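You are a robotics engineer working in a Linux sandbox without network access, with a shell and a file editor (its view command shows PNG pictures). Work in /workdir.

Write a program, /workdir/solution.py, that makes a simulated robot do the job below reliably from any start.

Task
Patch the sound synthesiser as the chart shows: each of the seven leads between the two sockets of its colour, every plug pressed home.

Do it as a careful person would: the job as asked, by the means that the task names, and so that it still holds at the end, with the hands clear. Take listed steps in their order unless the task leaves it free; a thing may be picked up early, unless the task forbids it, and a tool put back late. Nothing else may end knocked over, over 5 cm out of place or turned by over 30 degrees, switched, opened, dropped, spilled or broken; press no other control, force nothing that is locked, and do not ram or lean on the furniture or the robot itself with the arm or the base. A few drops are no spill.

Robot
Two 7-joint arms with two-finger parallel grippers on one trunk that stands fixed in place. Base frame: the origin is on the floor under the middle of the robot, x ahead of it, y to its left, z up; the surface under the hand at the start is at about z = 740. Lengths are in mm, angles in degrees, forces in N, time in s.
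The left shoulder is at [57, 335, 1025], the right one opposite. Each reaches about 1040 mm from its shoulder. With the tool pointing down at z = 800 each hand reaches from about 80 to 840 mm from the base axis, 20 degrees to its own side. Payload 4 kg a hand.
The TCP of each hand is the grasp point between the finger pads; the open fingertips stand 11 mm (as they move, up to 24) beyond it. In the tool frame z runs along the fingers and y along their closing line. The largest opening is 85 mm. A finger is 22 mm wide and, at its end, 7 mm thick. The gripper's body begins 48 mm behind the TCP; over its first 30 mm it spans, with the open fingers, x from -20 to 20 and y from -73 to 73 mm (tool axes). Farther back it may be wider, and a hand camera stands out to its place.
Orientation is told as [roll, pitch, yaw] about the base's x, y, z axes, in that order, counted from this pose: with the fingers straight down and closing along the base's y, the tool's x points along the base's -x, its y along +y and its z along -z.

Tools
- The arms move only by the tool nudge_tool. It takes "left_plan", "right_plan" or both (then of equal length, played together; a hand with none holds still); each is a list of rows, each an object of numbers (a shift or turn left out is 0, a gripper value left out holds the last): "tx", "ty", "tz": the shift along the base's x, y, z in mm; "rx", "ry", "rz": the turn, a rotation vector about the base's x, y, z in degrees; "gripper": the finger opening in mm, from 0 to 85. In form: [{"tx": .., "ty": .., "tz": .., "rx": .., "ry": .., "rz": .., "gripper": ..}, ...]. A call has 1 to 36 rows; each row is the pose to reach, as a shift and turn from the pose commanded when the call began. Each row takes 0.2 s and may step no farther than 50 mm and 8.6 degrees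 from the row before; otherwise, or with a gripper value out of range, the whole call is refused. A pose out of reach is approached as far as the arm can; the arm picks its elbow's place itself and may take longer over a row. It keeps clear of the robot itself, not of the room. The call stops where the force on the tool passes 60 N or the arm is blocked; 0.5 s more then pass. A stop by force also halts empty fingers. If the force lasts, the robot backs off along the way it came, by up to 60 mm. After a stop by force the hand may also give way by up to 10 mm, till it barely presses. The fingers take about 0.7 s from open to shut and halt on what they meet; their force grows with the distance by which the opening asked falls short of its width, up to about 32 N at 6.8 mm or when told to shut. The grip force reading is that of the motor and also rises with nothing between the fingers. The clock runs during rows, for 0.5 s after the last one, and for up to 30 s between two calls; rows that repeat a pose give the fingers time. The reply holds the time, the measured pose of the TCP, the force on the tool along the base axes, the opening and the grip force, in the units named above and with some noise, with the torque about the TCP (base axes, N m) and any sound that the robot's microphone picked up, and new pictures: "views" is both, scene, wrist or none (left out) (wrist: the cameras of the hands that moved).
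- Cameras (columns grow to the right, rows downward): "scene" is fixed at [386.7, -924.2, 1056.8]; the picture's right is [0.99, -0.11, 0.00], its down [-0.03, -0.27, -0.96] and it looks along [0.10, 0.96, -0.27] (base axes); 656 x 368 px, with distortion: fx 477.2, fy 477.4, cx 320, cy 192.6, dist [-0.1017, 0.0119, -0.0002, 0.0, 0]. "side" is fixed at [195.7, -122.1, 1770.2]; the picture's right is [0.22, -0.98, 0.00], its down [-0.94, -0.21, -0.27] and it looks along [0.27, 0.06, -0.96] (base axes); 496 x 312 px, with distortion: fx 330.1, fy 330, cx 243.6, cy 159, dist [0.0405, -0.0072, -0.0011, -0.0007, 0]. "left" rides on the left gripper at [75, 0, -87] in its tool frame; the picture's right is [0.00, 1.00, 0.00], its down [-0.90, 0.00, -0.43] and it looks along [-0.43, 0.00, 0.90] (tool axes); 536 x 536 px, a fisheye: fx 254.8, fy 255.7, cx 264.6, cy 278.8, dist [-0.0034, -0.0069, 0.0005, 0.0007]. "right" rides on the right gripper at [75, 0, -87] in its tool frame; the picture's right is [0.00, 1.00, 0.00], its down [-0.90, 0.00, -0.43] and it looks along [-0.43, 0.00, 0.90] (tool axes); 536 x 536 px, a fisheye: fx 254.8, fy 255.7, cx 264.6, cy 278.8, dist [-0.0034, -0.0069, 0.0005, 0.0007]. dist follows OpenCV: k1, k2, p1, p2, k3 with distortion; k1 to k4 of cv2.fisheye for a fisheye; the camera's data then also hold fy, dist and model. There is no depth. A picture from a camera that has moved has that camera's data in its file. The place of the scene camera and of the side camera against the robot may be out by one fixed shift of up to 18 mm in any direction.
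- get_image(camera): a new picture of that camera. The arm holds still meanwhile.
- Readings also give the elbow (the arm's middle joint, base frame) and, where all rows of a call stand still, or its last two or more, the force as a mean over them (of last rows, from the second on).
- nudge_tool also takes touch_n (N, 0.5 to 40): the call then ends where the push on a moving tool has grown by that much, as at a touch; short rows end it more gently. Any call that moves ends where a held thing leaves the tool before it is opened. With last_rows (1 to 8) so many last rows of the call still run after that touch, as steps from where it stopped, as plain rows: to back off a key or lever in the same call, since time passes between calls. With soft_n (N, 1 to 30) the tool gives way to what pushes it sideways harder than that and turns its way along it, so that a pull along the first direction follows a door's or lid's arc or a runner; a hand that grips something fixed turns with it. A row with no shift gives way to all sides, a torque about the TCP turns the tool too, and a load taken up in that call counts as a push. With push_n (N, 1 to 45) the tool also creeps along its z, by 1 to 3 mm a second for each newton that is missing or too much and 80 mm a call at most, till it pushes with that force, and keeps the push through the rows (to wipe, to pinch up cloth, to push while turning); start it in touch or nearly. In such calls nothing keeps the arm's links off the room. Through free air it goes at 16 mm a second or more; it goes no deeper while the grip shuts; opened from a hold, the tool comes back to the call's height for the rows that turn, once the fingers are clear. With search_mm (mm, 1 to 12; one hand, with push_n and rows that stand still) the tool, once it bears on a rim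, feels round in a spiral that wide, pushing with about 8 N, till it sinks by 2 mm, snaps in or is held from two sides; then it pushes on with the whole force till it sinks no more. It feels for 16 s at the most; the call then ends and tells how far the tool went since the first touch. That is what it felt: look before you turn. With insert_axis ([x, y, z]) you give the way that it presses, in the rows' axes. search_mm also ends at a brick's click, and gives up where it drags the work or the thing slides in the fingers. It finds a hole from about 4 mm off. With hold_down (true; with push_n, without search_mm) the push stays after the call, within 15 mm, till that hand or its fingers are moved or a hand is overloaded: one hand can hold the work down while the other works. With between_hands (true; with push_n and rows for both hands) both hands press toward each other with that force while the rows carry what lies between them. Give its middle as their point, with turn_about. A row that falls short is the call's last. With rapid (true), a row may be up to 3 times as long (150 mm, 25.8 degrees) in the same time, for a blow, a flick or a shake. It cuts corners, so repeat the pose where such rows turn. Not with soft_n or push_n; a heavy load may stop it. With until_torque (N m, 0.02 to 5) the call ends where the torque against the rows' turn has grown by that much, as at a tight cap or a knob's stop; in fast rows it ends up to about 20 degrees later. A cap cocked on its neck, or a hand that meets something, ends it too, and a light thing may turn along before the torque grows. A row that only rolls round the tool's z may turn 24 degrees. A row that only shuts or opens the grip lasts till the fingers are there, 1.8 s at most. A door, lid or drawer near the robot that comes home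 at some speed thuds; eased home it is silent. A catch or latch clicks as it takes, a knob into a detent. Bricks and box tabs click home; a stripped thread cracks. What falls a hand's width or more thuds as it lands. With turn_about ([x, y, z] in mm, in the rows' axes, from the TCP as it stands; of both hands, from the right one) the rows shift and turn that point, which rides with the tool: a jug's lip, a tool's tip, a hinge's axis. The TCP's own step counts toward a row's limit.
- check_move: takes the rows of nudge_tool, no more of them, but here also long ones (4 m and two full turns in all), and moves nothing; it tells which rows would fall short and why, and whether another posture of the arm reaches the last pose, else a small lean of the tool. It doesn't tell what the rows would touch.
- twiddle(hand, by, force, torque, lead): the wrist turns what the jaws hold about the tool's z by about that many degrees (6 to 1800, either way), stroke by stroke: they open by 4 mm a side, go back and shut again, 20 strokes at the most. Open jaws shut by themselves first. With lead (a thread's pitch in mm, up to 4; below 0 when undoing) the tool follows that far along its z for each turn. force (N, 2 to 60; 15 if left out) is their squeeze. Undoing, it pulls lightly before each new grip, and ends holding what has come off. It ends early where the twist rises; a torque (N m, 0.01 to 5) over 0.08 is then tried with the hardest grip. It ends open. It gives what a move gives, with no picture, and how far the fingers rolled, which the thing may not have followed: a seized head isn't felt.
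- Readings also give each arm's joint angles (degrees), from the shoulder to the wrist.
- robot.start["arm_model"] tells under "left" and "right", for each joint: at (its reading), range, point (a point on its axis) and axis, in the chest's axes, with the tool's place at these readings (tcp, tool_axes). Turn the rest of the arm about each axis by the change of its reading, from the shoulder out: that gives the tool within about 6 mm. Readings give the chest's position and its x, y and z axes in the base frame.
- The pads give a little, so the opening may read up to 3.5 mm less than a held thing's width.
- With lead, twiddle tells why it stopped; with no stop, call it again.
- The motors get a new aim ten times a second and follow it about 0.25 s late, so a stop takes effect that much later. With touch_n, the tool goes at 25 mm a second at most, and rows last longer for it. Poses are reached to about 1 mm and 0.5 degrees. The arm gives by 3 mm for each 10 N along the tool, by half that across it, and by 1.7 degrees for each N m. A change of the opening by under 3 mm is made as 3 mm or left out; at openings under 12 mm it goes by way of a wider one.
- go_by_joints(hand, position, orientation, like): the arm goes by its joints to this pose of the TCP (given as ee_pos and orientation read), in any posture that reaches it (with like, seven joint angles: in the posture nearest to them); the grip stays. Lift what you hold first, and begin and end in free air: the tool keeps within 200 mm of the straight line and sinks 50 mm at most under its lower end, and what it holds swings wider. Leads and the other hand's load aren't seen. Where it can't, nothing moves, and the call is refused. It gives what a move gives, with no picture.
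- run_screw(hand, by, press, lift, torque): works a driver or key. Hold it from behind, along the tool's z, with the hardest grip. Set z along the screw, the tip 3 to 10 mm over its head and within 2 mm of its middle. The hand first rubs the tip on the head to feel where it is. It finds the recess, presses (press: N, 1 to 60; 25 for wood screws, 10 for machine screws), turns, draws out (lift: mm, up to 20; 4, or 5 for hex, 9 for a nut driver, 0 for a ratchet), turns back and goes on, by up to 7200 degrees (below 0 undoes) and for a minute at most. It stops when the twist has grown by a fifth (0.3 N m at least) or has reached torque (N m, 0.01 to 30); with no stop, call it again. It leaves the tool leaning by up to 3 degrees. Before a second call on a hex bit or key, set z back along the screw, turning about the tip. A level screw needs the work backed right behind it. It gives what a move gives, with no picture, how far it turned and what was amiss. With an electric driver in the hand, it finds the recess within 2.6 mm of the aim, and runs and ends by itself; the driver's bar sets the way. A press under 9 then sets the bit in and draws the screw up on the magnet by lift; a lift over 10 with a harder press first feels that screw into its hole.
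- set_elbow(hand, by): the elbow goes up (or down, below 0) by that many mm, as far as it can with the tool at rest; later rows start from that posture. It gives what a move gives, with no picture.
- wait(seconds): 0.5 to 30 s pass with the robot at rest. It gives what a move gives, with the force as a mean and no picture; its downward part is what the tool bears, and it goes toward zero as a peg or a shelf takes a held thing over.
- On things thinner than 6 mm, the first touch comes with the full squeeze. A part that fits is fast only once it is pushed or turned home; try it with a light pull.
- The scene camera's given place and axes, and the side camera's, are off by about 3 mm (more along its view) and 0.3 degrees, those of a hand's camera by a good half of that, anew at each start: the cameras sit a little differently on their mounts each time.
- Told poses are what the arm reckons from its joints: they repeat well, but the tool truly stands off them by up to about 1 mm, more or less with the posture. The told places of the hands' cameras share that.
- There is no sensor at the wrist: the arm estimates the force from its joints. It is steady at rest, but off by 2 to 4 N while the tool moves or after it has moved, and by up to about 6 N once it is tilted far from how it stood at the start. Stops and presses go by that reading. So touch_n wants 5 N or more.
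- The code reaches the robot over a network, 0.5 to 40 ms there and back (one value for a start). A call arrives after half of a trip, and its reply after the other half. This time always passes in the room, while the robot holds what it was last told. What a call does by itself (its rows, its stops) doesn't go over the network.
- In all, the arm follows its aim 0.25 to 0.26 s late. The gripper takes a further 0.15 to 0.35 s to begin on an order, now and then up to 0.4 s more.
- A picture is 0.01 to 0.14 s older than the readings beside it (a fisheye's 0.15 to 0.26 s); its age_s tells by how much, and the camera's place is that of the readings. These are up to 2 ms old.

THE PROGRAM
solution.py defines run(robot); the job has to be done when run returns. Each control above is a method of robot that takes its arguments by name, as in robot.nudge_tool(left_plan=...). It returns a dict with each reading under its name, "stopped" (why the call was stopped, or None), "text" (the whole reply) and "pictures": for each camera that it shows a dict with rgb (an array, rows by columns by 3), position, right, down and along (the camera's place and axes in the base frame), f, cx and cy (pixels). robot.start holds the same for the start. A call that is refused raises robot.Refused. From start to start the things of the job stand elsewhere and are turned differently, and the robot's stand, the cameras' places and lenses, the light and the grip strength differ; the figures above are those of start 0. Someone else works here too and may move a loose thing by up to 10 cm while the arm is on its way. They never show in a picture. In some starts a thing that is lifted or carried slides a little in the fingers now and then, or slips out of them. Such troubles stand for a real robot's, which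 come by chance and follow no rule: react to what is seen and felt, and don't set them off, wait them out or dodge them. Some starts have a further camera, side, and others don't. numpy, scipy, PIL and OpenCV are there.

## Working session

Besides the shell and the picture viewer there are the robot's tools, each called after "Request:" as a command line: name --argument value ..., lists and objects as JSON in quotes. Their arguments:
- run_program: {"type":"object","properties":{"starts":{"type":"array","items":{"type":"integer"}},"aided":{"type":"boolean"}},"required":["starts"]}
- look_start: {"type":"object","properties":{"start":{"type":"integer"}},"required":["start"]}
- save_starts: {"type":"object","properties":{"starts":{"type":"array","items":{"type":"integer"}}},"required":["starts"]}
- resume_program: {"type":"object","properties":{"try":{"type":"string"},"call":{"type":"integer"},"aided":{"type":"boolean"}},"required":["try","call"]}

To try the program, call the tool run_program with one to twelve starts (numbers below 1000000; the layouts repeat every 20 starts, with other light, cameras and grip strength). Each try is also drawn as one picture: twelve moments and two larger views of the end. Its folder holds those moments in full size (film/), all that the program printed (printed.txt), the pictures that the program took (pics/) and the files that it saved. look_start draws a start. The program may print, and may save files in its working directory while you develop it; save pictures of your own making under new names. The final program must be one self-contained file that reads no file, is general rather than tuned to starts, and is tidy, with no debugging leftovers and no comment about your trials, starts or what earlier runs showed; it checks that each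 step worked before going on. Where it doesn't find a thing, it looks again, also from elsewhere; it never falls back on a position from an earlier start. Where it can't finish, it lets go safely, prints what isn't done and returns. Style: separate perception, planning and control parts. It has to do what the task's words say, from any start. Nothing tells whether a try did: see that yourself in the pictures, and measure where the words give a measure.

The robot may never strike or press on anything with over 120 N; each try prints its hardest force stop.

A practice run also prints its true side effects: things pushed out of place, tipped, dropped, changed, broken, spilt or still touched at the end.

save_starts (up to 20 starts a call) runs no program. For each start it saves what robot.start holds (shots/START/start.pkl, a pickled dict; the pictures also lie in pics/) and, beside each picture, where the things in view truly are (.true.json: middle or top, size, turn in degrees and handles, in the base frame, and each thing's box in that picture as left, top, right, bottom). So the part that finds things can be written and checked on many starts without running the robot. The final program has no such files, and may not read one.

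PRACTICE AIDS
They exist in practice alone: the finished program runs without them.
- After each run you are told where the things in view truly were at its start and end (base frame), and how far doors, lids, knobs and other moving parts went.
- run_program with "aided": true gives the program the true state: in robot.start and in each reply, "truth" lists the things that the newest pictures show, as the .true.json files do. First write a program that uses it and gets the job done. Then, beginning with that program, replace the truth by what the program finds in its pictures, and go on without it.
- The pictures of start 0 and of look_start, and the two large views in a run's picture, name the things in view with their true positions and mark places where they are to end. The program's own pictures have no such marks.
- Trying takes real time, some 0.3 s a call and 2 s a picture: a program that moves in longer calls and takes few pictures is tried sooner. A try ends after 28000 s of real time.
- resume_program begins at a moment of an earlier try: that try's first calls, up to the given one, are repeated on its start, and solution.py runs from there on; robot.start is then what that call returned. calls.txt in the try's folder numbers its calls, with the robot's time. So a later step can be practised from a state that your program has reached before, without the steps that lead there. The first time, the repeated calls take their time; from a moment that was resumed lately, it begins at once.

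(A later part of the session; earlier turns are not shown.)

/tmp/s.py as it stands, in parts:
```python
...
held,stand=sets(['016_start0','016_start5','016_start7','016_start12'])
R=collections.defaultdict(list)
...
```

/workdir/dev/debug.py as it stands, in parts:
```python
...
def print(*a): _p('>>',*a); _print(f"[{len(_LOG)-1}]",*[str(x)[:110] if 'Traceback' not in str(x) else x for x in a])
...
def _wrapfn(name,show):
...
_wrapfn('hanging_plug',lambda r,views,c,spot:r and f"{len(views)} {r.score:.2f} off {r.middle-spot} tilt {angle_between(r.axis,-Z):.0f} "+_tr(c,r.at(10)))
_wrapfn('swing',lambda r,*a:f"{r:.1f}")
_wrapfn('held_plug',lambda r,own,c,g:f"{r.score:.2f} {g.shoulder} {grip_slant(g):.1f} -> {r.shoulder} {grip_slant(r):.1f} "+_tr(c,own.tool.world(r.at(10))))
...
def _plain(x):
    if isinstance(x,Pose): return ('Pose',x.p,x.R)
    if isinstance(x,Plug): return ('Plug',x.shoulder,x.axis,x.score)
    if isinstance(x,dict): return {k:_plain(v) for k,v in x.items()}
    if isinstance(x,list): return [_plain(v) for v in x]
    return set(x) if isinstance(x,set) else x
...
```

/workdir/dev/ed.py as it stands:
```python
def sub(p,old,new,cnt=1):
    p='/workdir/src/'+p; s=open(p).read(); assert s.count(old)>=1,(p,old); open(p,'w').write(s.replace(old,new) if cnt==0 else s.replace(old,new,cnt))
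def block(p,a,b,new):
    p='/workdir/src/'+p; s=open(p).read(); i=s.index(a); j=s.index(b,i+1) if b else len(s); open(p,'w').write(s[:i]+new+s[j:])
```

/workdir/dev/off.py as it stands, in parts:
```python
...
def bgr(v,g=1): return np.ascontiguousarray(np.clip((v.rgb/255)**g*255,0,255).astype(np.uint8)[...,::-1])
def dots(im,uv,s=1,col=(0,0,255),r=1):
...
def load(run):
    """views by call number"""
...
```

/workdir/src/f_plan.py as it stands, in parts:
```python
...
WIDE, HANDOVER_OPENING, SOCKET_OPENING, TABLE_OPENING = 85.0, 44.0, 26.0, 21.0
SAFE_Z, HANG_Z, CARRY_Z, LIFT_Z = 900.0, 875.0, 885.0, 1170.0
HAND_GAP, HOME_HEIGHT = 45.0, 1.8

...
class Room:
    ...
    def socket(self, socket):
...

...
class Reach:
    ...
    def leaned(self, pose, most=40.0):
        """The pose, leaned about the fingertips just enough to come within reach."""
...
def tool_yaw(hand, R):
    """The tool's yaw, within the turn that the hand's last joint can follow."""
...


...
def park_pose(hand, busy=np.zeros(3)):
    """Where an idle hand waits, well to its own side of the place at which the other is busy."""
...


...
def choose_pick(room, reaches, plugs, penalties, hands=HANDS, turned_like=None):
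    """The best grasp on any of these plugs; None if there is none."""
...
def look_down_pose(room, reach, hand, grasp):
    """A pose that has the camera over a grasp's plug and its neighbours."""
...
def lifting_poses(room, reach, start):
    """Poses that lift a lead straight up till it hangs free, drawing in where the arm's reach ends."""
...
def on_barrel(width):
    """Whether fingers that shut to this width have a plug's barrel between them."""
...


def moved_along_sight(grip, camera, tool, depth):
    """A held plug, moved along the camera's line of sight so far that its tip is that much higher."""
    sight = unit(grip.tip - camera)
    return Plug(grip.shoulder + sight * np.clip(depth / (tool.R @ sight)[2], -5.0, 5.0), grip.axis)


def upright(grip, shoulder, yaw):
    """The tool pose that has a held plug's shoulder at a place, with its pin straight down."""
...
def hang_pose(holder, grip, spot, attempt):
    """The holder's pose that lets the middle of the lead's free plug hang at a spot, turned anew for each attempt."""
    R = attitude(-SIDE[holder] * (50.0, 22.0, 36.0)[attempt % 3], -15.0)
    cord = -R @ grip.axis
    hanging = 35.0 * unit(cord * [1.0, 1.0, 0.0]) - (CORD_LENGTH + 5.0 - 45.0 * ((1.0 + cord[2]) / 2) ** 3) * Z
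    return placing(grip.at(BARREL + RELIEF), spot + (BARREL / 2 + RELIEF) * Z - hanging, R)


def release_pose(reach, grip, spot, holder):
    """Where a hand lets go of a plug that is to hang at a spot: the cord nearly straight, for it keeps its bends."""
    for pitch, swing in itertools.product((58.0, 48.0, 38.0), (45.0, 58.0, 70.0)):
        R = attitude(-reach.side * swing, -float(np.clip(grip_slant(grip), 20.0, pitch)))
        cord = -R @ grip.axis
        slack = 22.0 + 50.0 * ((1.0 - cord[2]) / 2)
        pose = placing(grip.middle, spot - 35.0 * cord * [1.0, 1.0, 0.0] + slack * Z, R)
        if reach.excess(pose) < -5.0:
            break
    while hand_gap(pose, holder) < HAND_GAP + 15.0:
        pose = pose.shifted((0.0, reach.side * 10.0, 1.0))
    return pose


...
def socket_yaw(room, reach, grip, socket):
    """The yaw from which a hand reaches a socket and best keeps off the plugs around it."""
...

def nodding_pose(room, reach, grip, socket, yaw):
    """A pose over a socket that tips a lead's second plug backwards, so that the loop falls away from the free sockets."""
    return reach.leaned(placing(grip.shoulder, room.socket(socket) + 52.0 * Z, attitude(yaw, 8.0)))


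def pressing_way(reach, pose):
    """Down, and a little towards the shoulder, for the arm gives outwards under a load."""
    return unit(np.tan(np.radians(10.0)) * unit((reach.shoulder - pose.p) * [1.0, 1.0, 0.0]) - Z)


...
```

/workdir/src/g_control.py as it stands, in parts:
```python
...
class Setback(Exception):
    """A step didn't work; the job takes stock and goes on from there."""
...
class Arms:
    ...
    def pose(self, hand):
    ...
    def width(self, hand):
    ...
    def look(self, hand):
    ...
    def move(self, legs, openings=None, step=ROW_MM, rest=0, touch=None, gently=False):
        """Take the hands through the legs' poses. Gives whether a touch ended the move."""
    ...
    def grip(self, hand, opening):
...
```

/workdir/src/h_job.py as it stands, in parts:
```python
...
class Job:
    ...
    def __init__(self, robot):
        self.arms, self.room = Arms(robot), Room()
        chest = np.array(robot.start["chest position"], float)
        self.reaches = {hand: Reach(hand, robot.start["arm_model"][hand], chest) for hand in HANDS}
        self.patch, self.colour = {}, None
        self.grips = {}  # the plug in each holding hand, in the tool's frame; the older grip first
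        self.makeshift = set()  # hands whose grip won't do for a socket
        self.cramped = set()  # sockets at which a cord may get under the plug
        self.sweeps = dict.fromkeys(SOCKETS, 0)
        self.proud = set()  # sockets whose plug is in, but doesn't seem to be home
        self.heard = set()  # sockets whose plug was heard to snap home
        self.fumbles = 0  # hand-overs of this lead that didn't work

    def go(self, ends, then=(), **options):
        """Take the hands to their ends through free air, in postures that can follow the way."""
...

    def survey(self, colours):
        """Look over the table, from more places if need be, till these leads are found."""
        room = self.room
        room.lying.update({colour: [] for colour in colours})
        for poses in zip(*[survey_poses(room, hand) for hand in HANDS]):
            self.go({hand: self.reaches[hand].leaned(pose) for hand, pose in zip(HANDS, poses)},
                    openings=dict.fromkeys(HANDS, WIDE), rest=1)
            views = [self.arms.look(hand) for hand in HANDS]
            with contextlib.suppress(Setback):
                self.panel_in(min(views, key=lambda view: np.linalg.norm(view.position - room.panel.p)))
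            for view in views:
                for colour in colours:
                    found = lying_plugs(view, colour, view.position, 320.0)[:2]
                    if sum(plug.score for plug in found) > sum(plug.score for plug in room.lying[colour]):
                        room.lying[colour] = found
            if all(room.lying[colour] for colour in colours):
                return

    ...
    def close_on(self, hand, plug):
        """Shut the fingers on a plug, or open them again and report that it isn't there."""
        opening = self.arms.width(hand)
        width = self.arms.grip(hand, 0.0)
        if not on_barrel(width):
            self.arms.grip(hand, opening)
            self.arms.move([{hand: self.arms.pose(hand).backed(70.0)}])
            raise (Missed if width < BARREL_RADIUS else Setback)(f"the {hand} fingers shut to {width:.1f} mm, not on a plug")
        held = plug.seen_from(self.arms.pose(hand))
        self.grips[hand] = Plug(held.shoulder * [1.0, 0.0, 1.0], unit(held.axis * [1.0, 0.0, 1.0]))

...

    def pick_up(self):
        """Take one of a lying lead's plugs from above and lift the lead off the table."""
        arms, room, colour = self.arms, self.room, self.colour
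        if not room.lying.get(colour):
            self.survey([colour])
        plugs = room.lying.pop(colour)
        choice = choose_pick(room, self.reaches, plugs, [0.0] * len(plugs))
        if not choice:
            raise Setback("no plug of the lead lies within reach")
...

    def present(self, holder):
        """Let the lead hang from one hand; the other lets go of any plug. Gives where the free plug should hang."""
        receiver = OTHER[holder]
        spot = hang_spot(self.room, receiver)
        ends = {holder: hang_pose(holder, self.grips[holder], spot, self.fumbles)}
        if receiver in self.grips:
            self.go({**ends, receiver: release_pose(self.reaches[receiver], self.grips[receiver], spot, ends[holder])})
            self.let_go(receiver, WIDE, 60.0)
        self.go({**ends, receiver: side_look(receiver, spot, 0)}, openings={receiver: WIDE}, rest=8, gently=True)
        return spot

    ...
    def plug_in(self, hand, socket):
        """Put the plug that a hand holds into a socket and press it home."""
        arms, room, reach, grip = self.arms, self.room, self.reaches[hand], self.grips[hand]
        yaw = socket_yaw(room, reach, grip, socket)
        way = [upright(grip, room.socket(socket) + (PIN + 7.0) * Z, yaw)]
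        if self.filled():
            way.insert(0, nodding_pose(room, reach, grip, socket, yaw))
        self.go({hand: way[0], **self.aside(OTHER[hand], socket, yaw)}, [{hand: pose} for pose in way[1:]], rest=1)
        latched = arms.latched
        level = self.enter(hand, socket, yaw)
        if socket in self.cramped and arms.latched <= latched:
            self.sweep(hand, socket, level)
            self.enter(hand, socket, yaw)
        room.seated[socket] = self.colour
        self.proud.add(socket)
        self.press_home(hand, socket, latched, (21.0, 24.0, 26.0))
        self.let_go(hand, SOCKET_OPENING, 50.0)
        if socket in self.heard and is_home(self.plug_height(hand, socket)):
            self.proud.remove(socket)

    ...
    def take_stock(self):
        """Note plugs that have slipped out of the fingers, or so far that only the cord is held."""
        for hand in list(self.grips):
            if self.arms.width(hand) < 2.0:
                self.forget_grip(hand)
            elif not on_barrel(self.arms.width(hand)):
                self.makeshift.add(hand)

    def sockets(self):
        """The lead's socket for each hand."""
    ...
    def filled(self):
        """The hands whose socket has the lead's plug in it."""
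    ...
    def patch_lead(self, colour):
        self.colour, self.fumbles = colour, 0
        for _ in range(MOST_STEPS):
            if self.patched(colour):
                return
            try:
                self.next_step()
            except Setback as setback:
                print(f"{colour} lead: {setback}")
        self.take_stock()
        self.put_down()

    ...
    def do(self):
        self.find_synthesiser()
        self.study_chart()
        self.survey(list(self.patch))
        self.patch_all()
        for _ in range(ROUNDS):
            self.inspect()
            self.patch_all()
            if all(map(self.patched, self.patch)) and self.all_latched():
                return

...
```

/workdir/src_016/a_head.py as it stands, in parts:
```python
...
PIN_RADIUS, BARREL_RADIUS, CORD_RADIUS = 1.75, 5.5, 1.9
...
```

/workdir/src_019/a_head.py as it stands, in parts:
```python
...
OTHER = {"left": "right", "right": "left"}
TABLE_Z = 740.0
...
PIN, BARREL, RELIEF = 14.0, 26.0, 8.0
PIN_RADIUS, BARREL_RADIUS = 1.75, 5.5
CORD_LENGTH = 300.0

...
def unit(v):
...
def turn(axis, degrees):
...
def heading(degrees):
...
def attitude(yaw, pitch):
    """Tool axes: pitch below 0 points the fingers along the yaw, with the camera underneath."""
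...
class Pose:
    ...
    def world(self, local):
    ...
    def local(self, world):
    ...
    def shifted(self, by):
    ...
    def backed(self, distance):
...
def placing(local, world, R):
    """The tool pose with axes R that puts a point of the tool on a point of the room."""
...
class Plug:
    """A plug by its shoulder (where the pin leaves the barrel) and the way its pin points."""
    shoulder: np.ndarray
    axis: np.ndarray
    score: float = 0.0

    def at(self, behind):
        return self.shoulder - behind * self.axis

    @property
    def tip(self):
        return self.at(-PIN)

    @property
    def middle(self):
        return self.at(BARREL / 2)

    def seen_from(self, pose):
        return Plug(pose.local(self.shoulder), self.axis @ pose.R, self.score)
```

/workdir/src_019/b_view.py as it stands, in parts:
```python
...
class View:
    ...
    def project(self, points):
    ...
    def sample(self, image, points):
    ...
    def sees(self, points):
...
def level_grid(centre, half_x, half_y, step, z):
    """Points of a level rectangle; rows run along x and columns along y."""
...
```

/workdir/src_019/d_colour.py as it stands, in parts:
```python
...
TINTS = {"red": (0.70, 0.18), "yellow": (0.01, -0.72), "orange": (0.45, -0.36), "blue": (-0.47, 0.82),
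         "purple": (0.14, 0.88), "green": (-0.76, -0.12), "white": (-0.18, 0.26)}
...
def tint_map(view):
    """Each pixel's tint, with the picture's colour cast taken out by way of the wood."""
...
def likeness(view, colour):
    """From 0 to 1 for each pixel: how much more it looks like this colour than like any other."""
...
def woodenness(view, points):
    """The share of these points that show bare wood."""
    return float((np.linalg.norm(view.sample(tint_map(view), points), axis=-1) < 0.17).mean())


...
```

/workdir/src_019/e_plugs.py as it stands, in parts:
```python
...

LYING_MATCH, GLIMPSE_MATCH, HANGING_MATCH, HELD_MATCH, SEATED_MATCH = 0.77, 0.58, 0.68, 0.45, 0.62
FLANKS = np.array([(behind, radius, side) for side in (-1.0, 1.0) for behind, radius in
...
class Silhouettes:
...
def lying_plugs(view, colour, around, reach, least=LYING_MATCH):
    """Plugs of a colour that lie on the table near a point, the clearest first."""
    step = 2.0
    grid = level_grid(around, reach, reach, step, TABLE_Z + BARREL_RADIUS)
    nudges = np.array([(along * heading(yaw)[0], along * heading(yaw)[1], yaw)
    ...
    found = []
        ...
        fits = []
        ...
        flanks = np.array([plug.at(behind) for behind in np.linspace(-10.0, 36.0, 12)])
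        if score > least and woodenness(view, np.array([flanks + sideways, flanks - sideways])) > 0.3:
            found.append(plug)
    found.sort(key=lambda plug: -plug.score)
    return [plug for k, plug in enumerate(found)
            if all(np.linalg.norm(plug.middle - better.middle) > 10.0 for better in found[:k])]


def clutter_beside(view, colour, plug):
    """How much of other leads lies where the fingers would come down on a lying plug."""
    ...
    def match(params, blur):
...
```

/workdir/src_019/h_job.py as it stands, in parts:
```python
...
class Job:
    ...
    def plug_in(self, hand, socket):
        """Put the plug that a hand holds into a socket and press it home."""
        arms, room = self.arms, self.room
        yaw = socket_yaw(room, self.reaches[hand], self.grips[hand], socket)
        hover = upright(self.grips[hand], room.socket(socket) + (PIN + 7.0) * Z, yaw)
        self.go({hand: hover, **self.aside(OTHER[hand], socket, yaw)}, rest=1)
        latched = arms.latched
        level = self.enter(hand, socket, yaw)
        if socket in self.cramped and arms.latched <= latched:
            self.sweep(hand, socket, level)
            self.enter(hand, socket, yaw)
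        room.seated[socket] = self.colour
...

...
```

View /workdir/v/a.png

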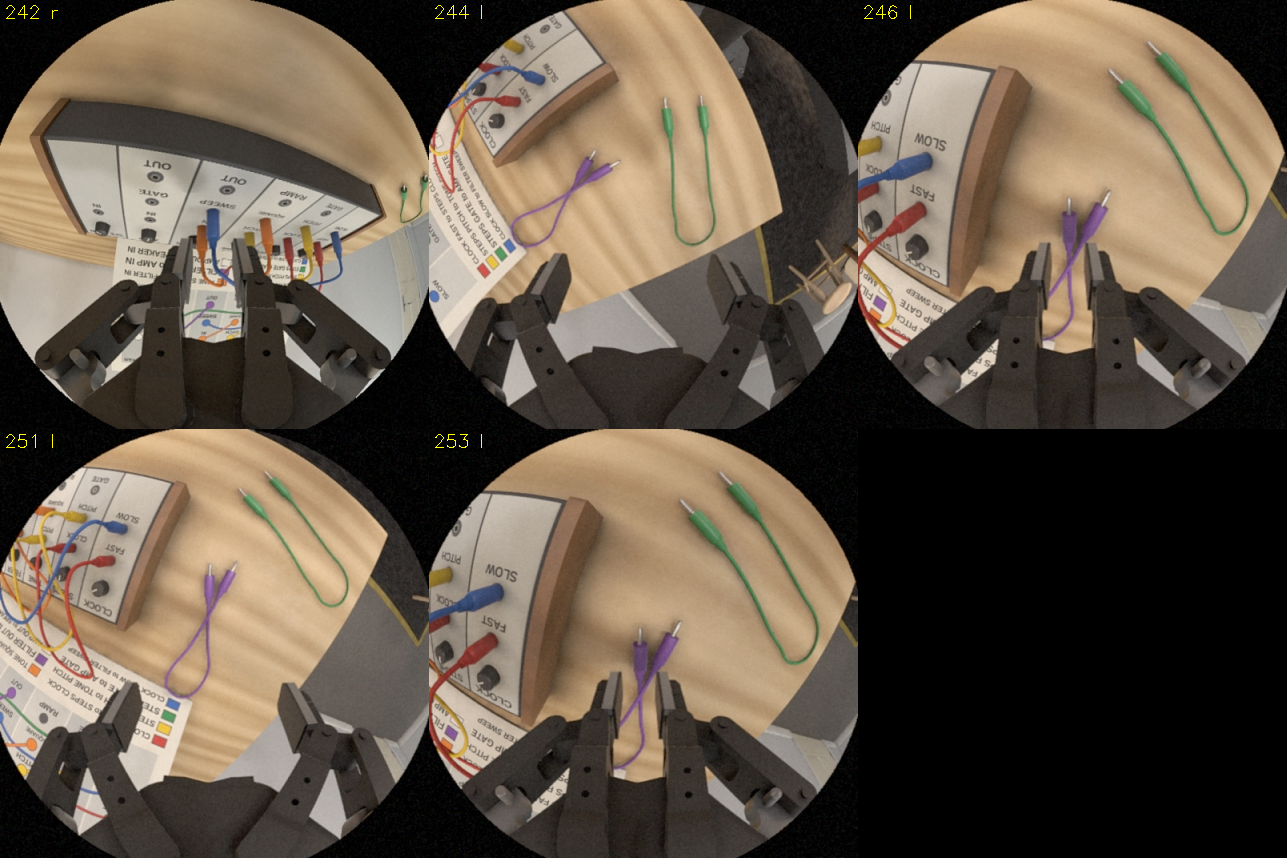

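```bash
cd /workdir; cat > dev/flop2.py <<'E'
import sys,pickle,re,numpy as np,glob,ast
rows=[]
for run in sys.argv[1:]:
  for d in sorted(glob.glob(f'/workdir/runs/{run}*')):
    log=pickle.load(open(d+'/log.pkl','rb')); S=pickle.load(open(d+'/states.pkl','rb')); last=S[max(S)]; _,P,R=last['room']['panel']; patch=last['job']['patch']
    T=open(d+'/trace.txt').read().split('\n')
    for c,so in patch.items():
        calls=[(int(re.match(r'\[(\d+)',l)[1]),l,j) for j,l in enumerate(T) if f'plug_in {c}' in l]
        if len(calls)<2: continue
        k,l,j=calls[1]; mid=np.mean([[34*(1-r),54*(2.5-q),0] for q,r in so],0); seq=[]
        if calls[0][1].split()[3]==l.split()[3]: continue
        ho=[x for x in T[:j] if f'hand_over {c}' in x]; ag=[x for x in T[:j] if 'air_grasps' in x][-1]
        def mids(k):
            for i in range(k+1,len(log)):
                if log[i][0]=='get_image':
                    t=[x for x in log[i][2].get('truth',[]) if x['name']==c+' patch lead']
                    if t: return (np.array(t[0]['centre'])-P)@R-mid
        a=mids(calls[0][0]); b=mids(k)
        if b is None or a is None: continue
        rows.append((c,'holder '+ho[-1].split()[3][0],'second '+l.split()[3][0],'BACK' if b[0]>30 and b[2]<80 else 'up  ','%d,%d,%d'%tuple(b),'first %d,%d,%d'%tuple(a),ag.split('rpy')[1],d[-11:],f'yaw {np.degrees(np.arctan2(R[1,0],R[0,0])):.0f} x {P[0]:.0f}'))
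for r in sorted(rows): print(*r)
E
python3 dev/flop2.py 019 022
```

```text
blue holder l second r BACK 46,2,50 first 33,-15,100  [ 20. -34.  66.] 019_start26 yaw -2 x 588
blue holder l second r BACK 47,1,49 first 28,-20,95  [-31. -34.  42.] 022_start31 yaw -2 x 527
blue holder l second r BACK 48,-3,63 first 28,-16,99  [ 18. -35.  67.] 022_start33 yaw 2 x 464
blue holder l second r BACK 48,0,49 first 31,-16,100  [ 20. -34.  67.] 019_start29 yaw 8 x 466
blue holder l second r BACK 48,2,46 first 52,-9,98  [ 23. -34.  65.] 019_start21 yaw -2 x 443
blue holder l second r BACK 48,5,46 first 40,-12,98  [ 21. -34.  66.] 022_start34 yaw -4 x 542
blue holder l second r BACK 50,2,56 first 29,-16,100  [ 19. -34.  67.] 019_start22 yaw 1 x 605
blue holder l second r BACK 50,6,66 first 31,-14,104  [ 20. -34.  66.] 022_start35 yaw 1 x 547
blue holder l second r BACK 83,24,58 first 75,0,100  [ 21. -34.  66.] 019_start30 yaw -22 x 411
blue holder l second r up   -21,2,103 first -24,-1,141  [ 16. -35.  62.] 019_start28 yaw -1 x 519
blue holder l second r up   -24,1,102 first -36,3,143  [ 16. -35.  63.] 019_start23 yaw 8 x 529
blue holder l second r up   -24,2,102 first -41,3,142  [ 14. -35.  58.] 019_start24 yaw 10 x 490
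green holder r second l BACK 46,7,52 first 45,13,97  [-21. -34. -66.] 019_start28 yaw -1 x 519
green holder r second l BACK 47,4,58 first 61,5,97  [-24. -33. -64.] 019_start24 yaw 10 x 490
green holder r second l up   -18,-4,104 first -2,6,141  [-15. -36. -69.] 019_start29 yaw 8 x 466
green holder r second l up   -8,-4,108 first -8,-2,146  [-15. -35. -69.] 022_start34 yaw -4 x 542
green holder r second l up   -9,-3,108 first -3,0,146  [-15. -35. -69.] 019_start22 yaw 1 x 605
green holder r second l up   -9,-4,107 first -8,0,144  [-14. -36. -64.] 022_start31 yaw -2 x 527
green holder r second l up   -9,-4,107 first 4,2,145  [-17. -35. -68.] 019_start23 yaw 8 x 529
green holder r second l up   -9,-4,108 first -8,0,145  [-15. -35. -69.] 019_start26 yaw -2 x 588
green holder r second l up   13,-3,108 first 4,-2,147  [-16. -35. -68.] 019_start21 yaw -2 x 443
green holder r second l up   18,-2,106 first 10,0,147  [-15. -35. -69.] 022_start33 yaw 2 x 464
green holder r second l up   60,-3,108 first 61,0,146  [-14. -35. -70.] 019_start30 yaw -22 x 411
orange holder l second l BACK 40,28,50 first 40,75,83  [ 28. -33.  20.] 019_start28 yaw -1 x 519
orange holder l second l BACK 44,30,47 first 52,71,104  [ 21. -34.  66.] 022_start35 yaw 1 x 547
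orange holder l second l BACK 45,30,48 first 44,76,98  [ 22. -34.  66.] 022_start31 yaw -2 x 527
orange holder l second l BACK 45,30,53 first 46,74,101  [ 23. -34.  65.] 019_start21 yaw -2 x 443
orange holder l second l BACK 45,31,48 first 61,70,96  [ 22. -34.  65.] 019_start23 yaw 8 x 529
orange holder l second l BACK 46,25,45 first 52,71,102  [ 19. -35.  67.] 022_start33 yaw 2 x 464
orange holder l second l BACK 46,30,51 first 45,75,98  [ 21. -34.  66.] 019_start26 yaw -2 x 588
orange holder l second l BACK 47,31,65 first 52,75,100  [ 20. -34.  67.] 019_start22 yaw 1 x 605
orange holder l second l up   -14,-38,99 first -17,48,143  [ 16. -35.  69.] 022_start34 yaw -4 x 542
orange holder l second l up   -19,-36,98 first 0,55,141  [ 16. -35.  68.] 019_start24 yaw 10 x 490
orange holder l second l up   68,-22,103 first 39,56,145  [  8. -36.  73.] 019_start30 yaw -22 x 411
purple holder r second l BACK 107,51,41 first 116,100,103  [-23. -34. -64.] 019_start30 yaw -22 x 411
purple holder r second l BACK 44,24,50 first 79,63,99  [-23. -34. -65.] 019_start29 yaw 8 x 466
purple holder r second l BACK 45,27,55 first 69,70,100  [-22. -34. -65.] 019_start22 yaw 1 x 605
purple holder r second l BACK 46,24,53 first 79,62,102  [-21. -34. -66.] 019_start23 yaw 8 x 529
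purple holder r second l up   11,11,117 first 10,54,146  [-14. -36. -70.] 019_start26 yaw -2 x 588
purple holder r second l up   11,9,116 first 10,56,144  [-16. -35. -62.] 022_start33 yaw 2 x 464
purple holder r second l up   12,11,116 first 26,58,145  [-15. -35. -69.] 019_start24 yaw 10 x 490
purple holder r second l up   15,13,114 first 10,55,145  [-16. -35. -69.] 022_start31 yaw -2 x 527
purple holder r second l up   16,14,112 first 13,54,144  [-15. -35. -69.] 019_start28 yaw -1 x 519
purple holder r second l up   20,16,112 first 15,52,146  [-17. -35. -68.] 019_start21 yaw -2 x 443
purple holder r second l up   5,8,117 first -2,54,140  [-18. -35. -68.] 022_start34 yaw -4 x 542
red holder r second l BACK 51,-5,40 first 49,62,100  [-21. -34. -66.] 019_start24 yaw 10 x 490
red holder r second l BACK 52,-5,35 first 31,67,92  [-30. -33. -60.] 022_start31 yaw -2 x 527
red holder r second l BACK 53,-1,43 first 29,69,102  [-22. -34. -65.] 019_start26 yaw -2 x 588
red holder r second l BACK 53,-5,39 first 46,64,99  [-21. -34. -66.] 019_start23 yaw 8 x 529
red holder r second l BACK 53,0,41 first 35,71,101  [-22. -34. -65.] 019_start22 yaw 1 x 605
red holder r second l BACK 54,-3,39 first 27,69,101  [-21. -34. -66.] 019_start21 yaw -2 x 443
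red holder r second l BACK 54,-4,42 first 45,65,100  [-21. -34. -66.] 019_start29 yaw 8 x 466
red holder r second l BACK 54,1,42 first 26,72,101  [-20. -34. -66.] 022_start34 yaw -4 x 542
red holder r second l BACK 67,31,38 first 22,91,99  [-21. -34. -66.] 019_start30 yaw -22 x 411
red holder r second l up   24,0,115 first -19,55,145  [-16. -35. -69.] 022_start33 yaw 2 x 464
red holder r second l up   29,2,111 first -14,54,150  [-15. -36. -63.] 022_start35 yaw 1 x 547
red holder r second l up   7,-4,118 first -24,53,144  [-14. -35. -70.] 019_start28 yaw -1 x 519
yellow holder l second l BACK 42,32,76 first 45,78,99  [ 23. -34.  64.] 019_start28 yaw -1 x 519
yellow holder l second l BACK 45,30,50 first 42,76,96  [ 19. -34.  67.] 022_start31 yaw -2 x 527
yellow holder l second l BACK 46,30,54 first 64,68,98  [ 24. -34.  64.] 019_start24 yaw 10 x 490
yellow holder l second l BACK 48,27,72 first 55,69,109  [ 23. -34.  65.] 022_start35 yaw 1 x 547
yellow holder l second l BACK 50,32,58 first 57,75,103  [ 24. -34.  52.] 019_start22 yaw 1 x 605
yellow holder l second l BACK 71,55,54 first 57,97,98  [ 20. -34.  67.] 019_start30 yaw -22 x 411
yellow holder l second l up   -12,-36,102 first -16,48,144  [ 15. -36.  63.] 022_start34 yaw -4 x 542
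yellow holder l second l up   -18,-37,97 first -9,51,144  [ 13. -35.  70.] 022_start33 yaw 2 x 464
yellow holder l second l up   -20,-38,97 first -14,49,143  [ 17. -35.  68.] 019_start21 yaw -2 x 443
yellow holder l second l up   -24,-39,90 first 4,51,143  [ 13. -35.  70.] 019_start29 yaw 8 x 466
yellow holder l second l up   -28,-38,87 first 0,54,143  [ 17. -36.  68.] 019_start23 yaw 8 x 529
yellow holder l second l up   13,-48,93 first 17,38,146  [-21. -30.   5.] 019_start26 yaw -2 x 588
```

```bash
cd /workdir; cat > /tmp/e.py <<'E'
exec(open('dev/ed.py').read())
sub('a_head.py','CORD_LENGTH = 300.0','CORD_LENGTH, CORD_RADIUS = 300.0, 1.6')
sub('a_head.py','''    """A plug by its shoulder (where the pin leaves the barrel) and the way its pin points."""
    shoulder: np.ndarray
    axis: np.ndarray
    score: float = 0.0
''','''    """A plug by its shoulder (where the pin leaves the barrel) and the way its pin points.

    With an inset it stands for a stretch of the cord, that far in from the real plug.
    """
    shoulder: np.ndarray
    axis: np.ndarray
    score: float = 0.0
    inset: float = 0.0
''')
sub('a_head.py','''        return Plug(pose.local(self.shoulder), self.axis @ pose.R, self.score)

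''','''        return Plug(pose.local(self.shoulder), self.axis @ pose.R, self.score, self.inset)
''')
sub('d_colour.py','''    """The share of these points that show bare wood."""
    return float((np.linalg.norm(view.sample(tint_map(view), points), axis=-1) < 0.17).mean())
''','''    """The share of the points in each set that show bare wood."""
    return (np.linalg.norm(view.sample(tint_map(view), points), axis=-1) < 0.17).mean(axis=-1)
''')
sub('e_plugs.py','np.array([flanks + sideways, flanks - sideways])','np.r_[flanks + sideways, flanks - sideways]')
sub('e_plugs.py','''    found.sort(key=lambda plug: -plug.score)
    return [plug for k, plug in enumerate(found)
            if all(np.linalg.norm(plug.middle - better.middle) > 10.0 for better in found[:k])]

''','''    return distinct(found, 10.0)


def distinct(plugs, distance):
    """The plugs, the clearest first, without those that lie close to a clearer one."""
    kept = []
    for plug in sorted(plugs, key=lambda plug: -plug.score):
        if all(np.linalg.norm(plug.middle - better.middle) > distance for better in kept):
            kept.append(plug)
    return kept


def lying_stretches(view, colour, around, reach):
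    """Stretches of a colour's cord with bare table on both sides; first those a little way from a plug."""
    like = likeness(view, colour)
    grid = level_grid(around, reach, reach, 2.0, TABLE_Z + CORD_RADIUS).reshape(-1, 3)
    places = grid[(view.sample(like, grid) > 0.6) & view.sees(grid)]
    ways = np.array([heading(degrees) for degrees in range(0, 180, 10)])
    if not len(places):
        return []

    def pattern(alongs, asides):
        along, aside = np.array(list(itertools.product(alongs, asides))).T[..., None]
        return places[:, None, None] + along * ways[:, None] + aside * np.cross(Z, ways)[:, None]

    scores = (view.sample(like, pattern(range(-12, 13, 3), [0])).mean(axis=-1)
              * woodenness(view, pattern(range(-12, 13, 6), [side * gap for side in (-1, 1) for gap in range(5, 20, 2)])))
    ends, found = [plug.middle for plug in lying_plugs(view, colour, around, reach + 60.0, 0.65)[:2]], []
    for place, way, score in zip(places, ways[scores.argmax(axis=1)], scores.max(axis=1)):
        onward = min((end - place for end in ends), key=np.linalg.norm, default=100.0 * way)
        axis, inset = way * np.copysign(1.0, way @ onward), min(np.linalg.norm(onward), 110.0)
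        if score > STRETCH_MATCH and inset > 30.0:
            found.append(Plug(place + BARREL / 2 * axis, axis, score - 0.003 * abs(inset - 45.0), inset))
    return distinct(found, 20.0)

''')
sub('e_plugs.py','LYING_MATCH, GLIMPSE_MATCH, HANGING_MATCH, HELD_MATCH, SEATED_MATCH = 0.77, 0.58, 0.68, 0.45, 0.62','LYING_MATCH, GLIMPSE_MATCH, STRETCH_MATCH = 0.77, 0.58, 0.6\nHANGING_MATCH, HELD_MATCH, SEATED_MATCH = 0.68, 0.45, 0.62')
sub('f_plan.py','(CORD_LENGTH + 5.0 - 45.0','(CORD_LENGTH - grip.inset + 5.0 - 45.0')
sub('f_plan.py','slack = 22.0 + 50.0','slack = 22.0 + grip.inset + 50.0')
sub('f_plan.py','def moved_along_sight(','''def on_cord(width):
    return EMPTY_WIDTH < width < 5.0


def moved_along_sight(''')
sub('f_plan.py','HAND_GAP, HOME_HEIGHT = 45.0, 1.8','HAND_GAP, HOME_HEIGHT, EMPTY_WIDTH = 45.0, 1.8, 1.0')
block('f_plan.py','def nodding_pose(','def pressing_way(','''def draping_pose(reach, grip, pose):
    """A pose that tips a held plug backwards: the cord then sags that way, and its loop later falls clear of the free sockets."""
    middle = pose.world(grip.middle)
    return reach.leaned(placing(grip.middle, np.r_[middle[:2], CARRY_Z + 10.0], attitude(tool_yaw(reach.hand, pose.R), 14.0)))


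''')
sub('h_job.py','''        arms, room, reach, grip = self.arms, self.room, self.reaches[hand], self.grips[hand]
        yaw = socket_yaw(room, reach, grip, socket)
        way = [upright(grip, room.socket(socket) + (PIN + 7.0) * Z, yaw)]
        if self.filled():
            way.insert(0, nodding_pose(room, reach, grip, socket, yaw))
        self.go({hand: way[0], **self.aside(OTHER[hand], socket, yaw)}, [{hand: pose} for pose in way[1:]], rest=1)
''','''        arms, room = self.arms, self.room
        yaw = socket_yaw(room, self.reaches[hand], self.grips[hand], socket)
        ends = {hand: upright(self.grips[hand], room.socket(socket) + (PIN + 7.0) * Z, yaw), **self.aside(OTHER[hand], socket, yaw)}
        if len(self.grips) == 2:
            self.go({holder: draping_pose(self.reaches[holder], grip, ends[holder]) for holder, grip in self.grips.items()}, rest=6)
            arms.move([{**ends, hand: ends[hand].shifted(50.0 * Z)}, ends], rest=1)
        else:
            self.go(ends, rest=1)
''')
sub('h_job.py','''        self.fumbles = 0  # hand-overs of this lead that didn't work
''','''        self.picks = self.fumbles = 0  # how often this lead was reached for on the table, and a hand-over failed
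''')
sub('h_job.py','self.colour, self.fumbles = colour, 0','self.colour, self.picks, self.fumbles = colour, 0, 0')
sub('h_job.py','def survey(self, colours):','def survey(self, colours, finder):')
sub('h_job.py','found = lying_plugs(view, colour, view.position, 320.0)[:2]','found = finder(view, colour, view.position, 320.0)[:2]')
sub('h_job.py','self.survey(list(self.patch))','self.survey(list(self.patch), lying_plugs)')
sub('h_job.py','        if not on_barrel(width):\n            self.arms.grip','        if not (on_cord if plug.inset else on_barrel)(width):\n            self.arms.grip')
sub('h_job.py','unit(held.axis * [1.0, 0.0, 1.0]))','unit(held.axis * [1.0, 0.0, 1.0]), inset=plug.inset)')
sub('h_job.py','self.arms.width(hand) < 2.0','self.arms.width(hand) < EMPTY_WIDTH')
block('h_job.py','    def pick_up(','    def present(','''    def hover_over_lead(self, finder):
        """Bring a hand to just over the best of the places on the lying lead that a finder sees. Gives that choice."""
        room, colour = self.room, self.colour
        if not room.lying.get(colour):
            self.survey([colour], finder)
        plugs = room.lying.pop(colour)
        choice = choose_pick(room, self.reaches, plugs, [0.0] * len(plugs))
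        if not choice:
            raise Setback("no part of the lead lies within reach")
        hand, reach = choice.hand, self.reaches[choice.hand]
        self.go({hand: look_down_pose(room, reach, hand, choice.pose), OTHER[hand]: park_pose(OTHER[hand], choice.pose.p)},
                openings={hand: WIDE}, rest=1)
        view = self.arms.look(hand)
        plugs = finder(view, colour, choice.plug.middle, 170.0)[:2]
        choice = choose_pick(room, self.reaches, plugs, [200.0 * clutter_beside(view, colour, plug) for plug in plugs], [hand])
        if not choice:
            raise Setback("the lead isn't where it was")
        self.go({hand: reach.leaned(choice.pose.backed(SAFE_Z - choice.pose.p[2]))}, [{hand: choice.pose.backed(40.0)}],
                openings={hand: TABLE_OPENING}, rest=1)
        return choice

    def pick_up(self):
        """Lift a lying lead off the table by a plug, or by its cord if the plugs prove hard to get at."""
        arms, room = self.arms, self.room
        self.picks += 1
        by_cord = self.picks > 2 and self.picks % 3 != 2
        choice = self.hover_over_lead(lying_stretches if by_cord else lying_plugs)
        hand = choice.hand
        if not by_cord:
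            plugs = lying_plugs(arms.look(hand), self.colour, choice.plug.middle, 16.0, GLIMPSE_MATCH)[:1]
            choice = choose_pick(room, self.reaches, plugs, [0.0], [hand], arms.pose(hand))
        if not choice:
            raise Setback("the plug isn't where it was")
        arms.move([{hand: choice.pose.backed(13.0)}], step=15.0)
        arms.move([{hand: choice.pose}], step=3.0, touch=9.0)
        if arms.pose(hand).p[2] > choice.pose.p[2] + 4.0:
            arms.move([{hand: choice.pose.backed(60.0)}])
            raise Setback("the fingers came down on something")
        self.close_on(hand, choice.plug)
        arms.move([{hand: pose} for pose in lifting_poses(room, self.reaches[hand], choice.pose)], step=34.0)

''')
sub('h_job.py','''        raise (Missed if width < BARREL_RADIUS else Setback)(f"the {hand} fingers shut to {width:.1f} mm, not on a plug")''','''        raise (Missed if width < BARREL_RADIUS else Setback)(f"the {hand} fingers missed, and shut to {width:.1f} mm")''')
s=open('dev/debug.py').read()
s=s.replace("('Plug',x.shoulder,x.axis,x.score)","('Plug',x.shoulder,x.axis,x.score,x.inset)").replace("_wrapfn('swing'","_wrapfn('lying_stretches',lambda r,*a:' '.join(f'{p.middle} {p.score:.2f} {p.inset:.0f}' for p in r[:2]))\n_wrapfn('swing'")
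open('dev/debug.py','w').write(s)
E
python3 /tmp/e.py; ./mk.sh debug; cat > /tmp/t.py <<'E'
exec(open('dev/off.py').read())
log,view=load('022_start35')
ims=[]
for call,cols in ((244,['purple','green']),(251,['purple']),(249,['purple','green','white']),(248,['purple','green','white']),(5,list(TINTS)),(6,list(TINTS))):
    try: v=view(call)
    except Exception as e: print(call,e); continue
    im=cv2.resize(bgr(v),None,fx=1,fy=1)
    for c in cols:
        t=time.time(); r=lying_stretches(v,c,v.position,320 if call in(5,6,248,249) else 170); print(call,c,[(p.middle.round(),round(p.score,2),round(p.inset)) for p in r[:2]],round(time.time()-t,1))
        for k,p in enumerate(r[:2]): dots(im,v.project(np.array([p.at(b) for b in (13,0,-3)])),1,(0,0,255) if k==0 else (255,0,0),2)
    ims.append(im)
cv2.imwrite('v/a.png',np.vstack([np.hstack(ims[:3]),np.hstack((ims[3:]+ims)[:3])]))
E
sed -n 40,70p dev/off.py; python3 /tmp/t.py
```

```text
    d=glob.glob(f'/workdir/runs/{run}*')[0] if '_' not in run else f'/workdir/runs/{run}'
    log=pickle.load(open(d+'/log.pkl','rb')); st=log[0][2]; M={}
    dec=lambda p:{**p,'rgb':cv2.imdecode(p['rgb'],1) if np.ndim(p['rgb'])<3 else p['rgb']}
    for h in HANDS: M[h]=camera_mount([View(dec(st['pictures'][h]),tpose(st,h),st[h+'_width'])])
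    def view(i):
        n,k,o=log[i]; h=k['camera']; last=[x[2] for x in log[:i] if 'left_ee_pos' in x[2]][-1]
        v=View(dec(o['pictures'][h]),tpose(last,h),last[h+'_width'],M[h]); v.hand=h; v.truth=o.get('truth'); return v
    return log,view
def sheet(run,calls,name='v/a.png',cols=3,scale=0.8,g=0.7):
    log,view=load(run); ims=[]
    for i in calls:
        if log[i][0]!='get_image': continue
        v=view(i); im=cv2.resize(bgr(v,g),None,fx=scale,fy=scale,interpolation=cv2.INTER_AREA); cv2.putText(im,f'{i} {v.hand[0]}',(4,18),0,.6,(0,255,255),1); ims.append(im)
    while len(ims)%cols: ims.append(0*ims[0])
    cv2.imwrite(name,np.vstack([np.hstack(ims[k:k+cols]) for k in range(0,len(ims),cols)]))
244 purple [(array([603., 274., 742.]), np.float64(0.88), 37), (array([655., 268., 742.]), np.float64(0.86), 86)] 0.2
244 green [(array([469., 288., 742.]), np.float64(0.9), 31), (array([433., 312., 742.]), np.float64(0.86), 40)] 0.2
251 purple [(array([605., 274., 742.]), np.float64(0.89), 39), (array([653., 268., 742.]), np.float64(0.87), 84)] 0.3
249 purple [] 0.1
249 green [] 0.0
249 white [(array([ 425., -247.,  742.]), np.float64(0.99), 44), (array([ 467., -245.,  742.]), np.float64(0.97), 37)] 2.9
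248 purple [(array([601., 274., 742.]), np.float64(0.84), 36), (array([655., 268., 742.]), np.float64(0.49), 87)] 0.3
248 green [] 0.2
248 white [(array([685., 308., 742.]), np.float64(0.52), 110), (array([695., 262., 742.]), np.float64(0.51), 91)] 3.2
5 'camera'
6 red [(array([603., 330., 742.]), np.float64(0.51), 77), (array([581., 378., 742.]), np.float64(0.41), 110)] 0.2
6 yellow [] 0.0
6 orange [] 0.1
6 blue [] 0.1
6 purple [(array([527., 318., 742.]), np.float64(0.7), 44), (array([563., 286., 742.]), np.float64(0.65), 31)] 0.2
6 green [(array([469., 292., 742.]), np.float64(0.58), 34)] 0.2
6 white [(array([555., 376., 742.]), np.float64(0.54), 110), (array([619., 390., 742.]), np.float64(0.52), 110)] 2.9
```

View /workdir/v/a.png

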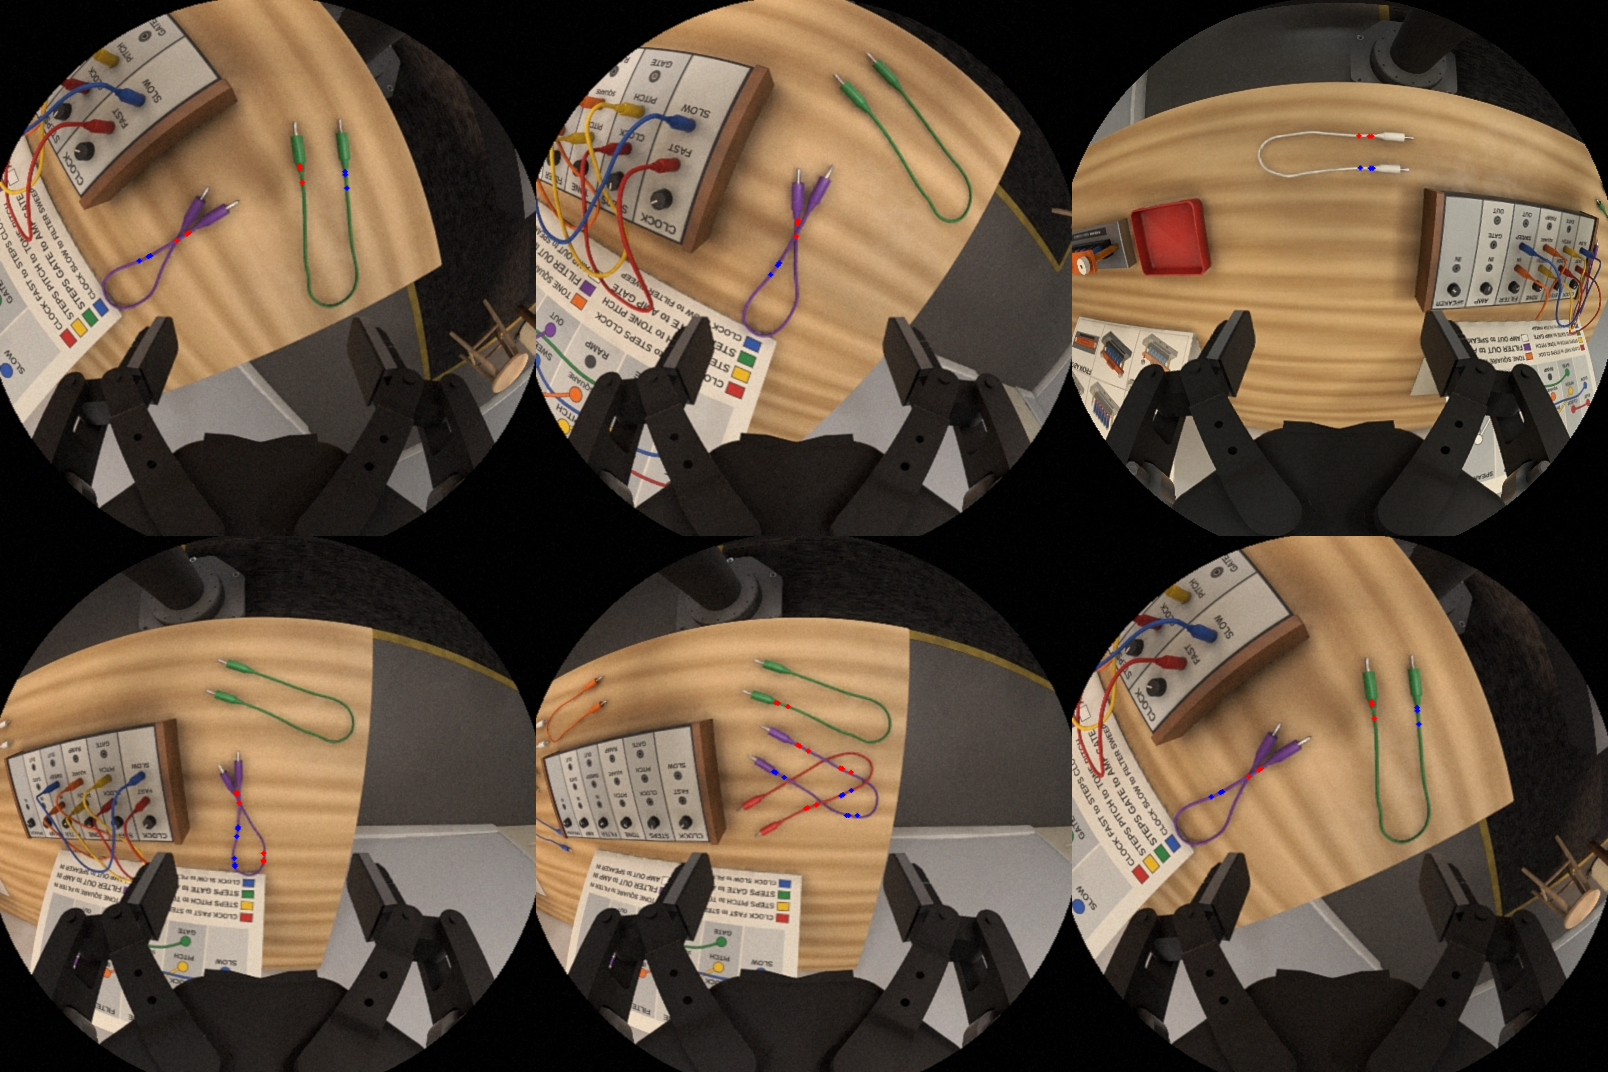

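```bash
cd /workdir; cat > /tmp/e.py <<'E'
exec(open('dev/ed.py').read())
block('e_plugs.py','    scores = (view.sample(like, pattern','    ends, found','''    beside = pattern(range(-15, 16, 5), [side * gap for side in (-1, 1) for gap in (4.5, 6, 7.5, 9, 11, 13, 15, 17, 19)])
    scores = view.sample(like, pattern(range(-12, 13, 3), [0])).mean(axis=-1) * woodenness(view, beside) ** 3
''')
sub('e_plugs.py','''        if score > STRETCH_MATCH and inset > 30.0:
            found.append(Plug(place + BARREL / 2 * axis, axis, score - 0.003 * abs(inset - 45.0), inset))
    return distinct(found, 20.0)''','''        found.append(Plug(place + BARREL / 2 * axis, axis, score - 0.003 * abs(inset - 65.0), inset))
    return distinct([plug for plug in found if plug.score > STRETCH_MATCH and plug.inset > 45.0], 20.0)''')
sub('e_plugs.py','0.77, 0.58, 0.6\n','0.77, 0.58, 0.55\n')
sub('e_plugs.py','''    places = grid[(view.sample(like, grid) > 0.6) & view.sees(grid)]
    ways = np.array([heading(degrees) for degrees in range(0, 180, 10)])
    if not len(places):
        return []
''','''    ways = np.array([heading(degrees) for degrees in range(0, 180, 10)])
    places = grid[(view.sample(like, grid) > 0.6) & view.sees(grid) & (woodenness(view, grid[:, None] + 9.0 * ways[::3]) > 0.4)]
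    if not len(places):
        return []
''')
E
python3 /tmp/e.py; ./mk.sh debug; python3 /tmp/t.py | sed 's/np.float64//g;s/array//g'; python3 dev/mock.py 1 6 13 17 2>&1 | uniq | cut -c1-150 | head -20
```

```text
244 purple [(([655., 268., 742.]), (0.92), 86), (([649., 296., 742.]), (0.77), 88)] 0.2
244 green [(([441., 334., 742.]), (0.88), 63), (([483., 320., 742.]), (0.84), 66)] 0.3
251 purple [(([653., 268., 742.]), (0.91), 84), (([653., 298., 742.]), (0.86), 93)] 0.3
249 purple [] 0.1
249 green [] 0.1
249 white [(([ 425., -257.,  742.]), (0.95), 54), (([ 469., -271.,  742.]), (0.95), 63)] 0.6
248 purple [] 0.3
248 green [] 0.3
248 white [] 0.6
5 'camera'
6 red [] 0.3
6 yellow [] 0.1
6 orange [] 0.2
6 blue [] 0.1
6 purple [] 0.3
6 green [] 0.3
6 white [] 0.6
1 t 530 calls 253 seated 14 gap 23 plug_in/red gbj survey/:l:16 hand_over/yel:r:8 hand_over/ora:l:3 hand_over/pur:l:5 hand_over/gre:r:17 pick_up/whi:r
6 t 527 calls 254 seated 14 gap 28 plug_in/red gbj hand_over/red:r:97 hand_over/red:l:5 hand_over/ora:l:8 hand_over/ora:l:5 plug_in/blu:r:26 hand_over
13 t 531 calls 254 seated 14 gap 1 plug_in/whi gbj hand_over/red:l:9 hand_over/red:r:12 hand_over/red:l:3 hand_over/yel:r:3 pick_up/gre:l:7 hand_over/
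17 t 545 calls 258 seated 14 gap 42 plug_in/gre gbj study_chart/:l:95 study_chart/:r:13 plug_in/red:l:14 hand_over/yel:r:2 plug_in/yel:r:36 hand_over/
```

```bash
cd /workdir; cat > /tmp/e.py <<'E'
exec(open('dev/ed.py').read())
sub('f_plan.py','attitude(tool_yaw(reach.hand, pose.R), 14.0)','turn(Y, 45.0) @ pose.R')
sub('e_plugs.py','''    def pattern(alongs, asides):
        along, aside = np.array(list(itertools.product(alongs, asides))).T[..., None]
        return places[:, None, None] + along * ways[:, None] + aside * np.cross(Z, ways)[:, None]
''','''    def pattern(alongs, asides):
        along, aside = np.array(list(itertools.product(alongs, asides))).T[..., None]
        blur = 3.0 * np.linalg.norm(places - view.position, axis=1)[:, None, None, None] / view.focal[0]
        return places[:, None, None] + along * ways[:, None] + (aside + np.sign(aside) * blur) * np.cross(Z, ways)[:, None]
''')
sub('e_plugs.py','for gap in (4.5, 6, 7.5, 9, 11, 13, 15, 17, 19)]','for gap in (1.8, 3, 4.5, 6, 8, 10, 12, 14, 16)]')
sub('e_plugs.py','0.77, 0.58, 0.55\n','0.77, 0.58, 0.1\n')
E
python3 /tmp/e.py; ./mk.sh debug; python3 /tmp/t.py | sed 's/np.float64//g;s/array//g'; python3 dev/mock.py 1 6 13 17 2>&1 | uniq | cut -c1-150 | head -20
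```

```text
244 purple [(([657., 268., 742.]), (0.91), 88), (([651., 298., 742.]), (0.76), 91)] 0.2
244 green [(([441., 334., 742.]), (0.88), 63), (([483., 320., 742.]), (0.84), 66)] 0.3
251 purple [(([653., 268., 742.]), (0.91), 84), (([653., 298., 742.]), (0.86), 93)] 0.3
249 purple [] 0.1
249 green [] 0.1
249 white [(([ 425., -257.,  742.]), (0.95), 54), (([ 469., -271.,  742.]), (0.95), 63)] 0.7
248 purple [(([655., 268., 742.]), (0.55), 87), (([611., 278., 742.]), (0.37), 47)] 0.4
248 green [(([435., 322., 742.]), (0.5), 49), (([475., 306., 742.]), (0.49), 48)] 0.5
248 white [(([695., 262., 742.]), (0.6), 91), (([685., 308., 742.]), (0.6), 110)] 0.7
5 'camera'
6 red [(([613., 308., 742.]), (0.55), 53), (([583., 374., 742.]), (0.41), 110)] 0.3
6 yellow [] 0.1
6 orange [] 0.2
6 blue [] 0.1
6 purple [(([531., 326., 742.]), (0.54), 52), (([547., 354., 742.]), (0.42), 85)] 0.3
6 green [(([435., 322., 742.]), (0.54), 50), (([477., 310., 742.]), (0.46), 54)] 0.3
6 white [(([619., 370., 742.]), (0.58), 110), (([619., 392., 742.]), (0.56), 110)] 0.8
1 t 528 calls 253 seated 14 gap 64 plug_in/gre gbj survey/:l:16 hand_over/yel:r:10 hand_over/ora:l:2 plug_in/blu:l:10 hand_over/gre:l:1 hand_over/gre:
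6 t 528 calls 255 seated 14 gap 88 plug_in/yel gbj hand_over/red:r:97 hand_over/red:l:5 plug_in/yel:r:26 hand_over/ora:l:8 hand_over/ora:l:5 plug_in/b
13 t 535 calls 256 seated 14 gap 67 plug_in/gre gbj hand_over/red:l:9 hand_over/red:r:12 hand_over/red:l:3 hand_over/yel:r:5 hand_over/blu:r:2 pick_up
17 t 543 calls 258 seated 14 gap 87 plug_in/whi gbj study_chart/:l:95 study_chart/:r:13 hand_over/yel:l:30 hand_over/yel:r:2 hand_over/ora:l:6 hand_ov
```

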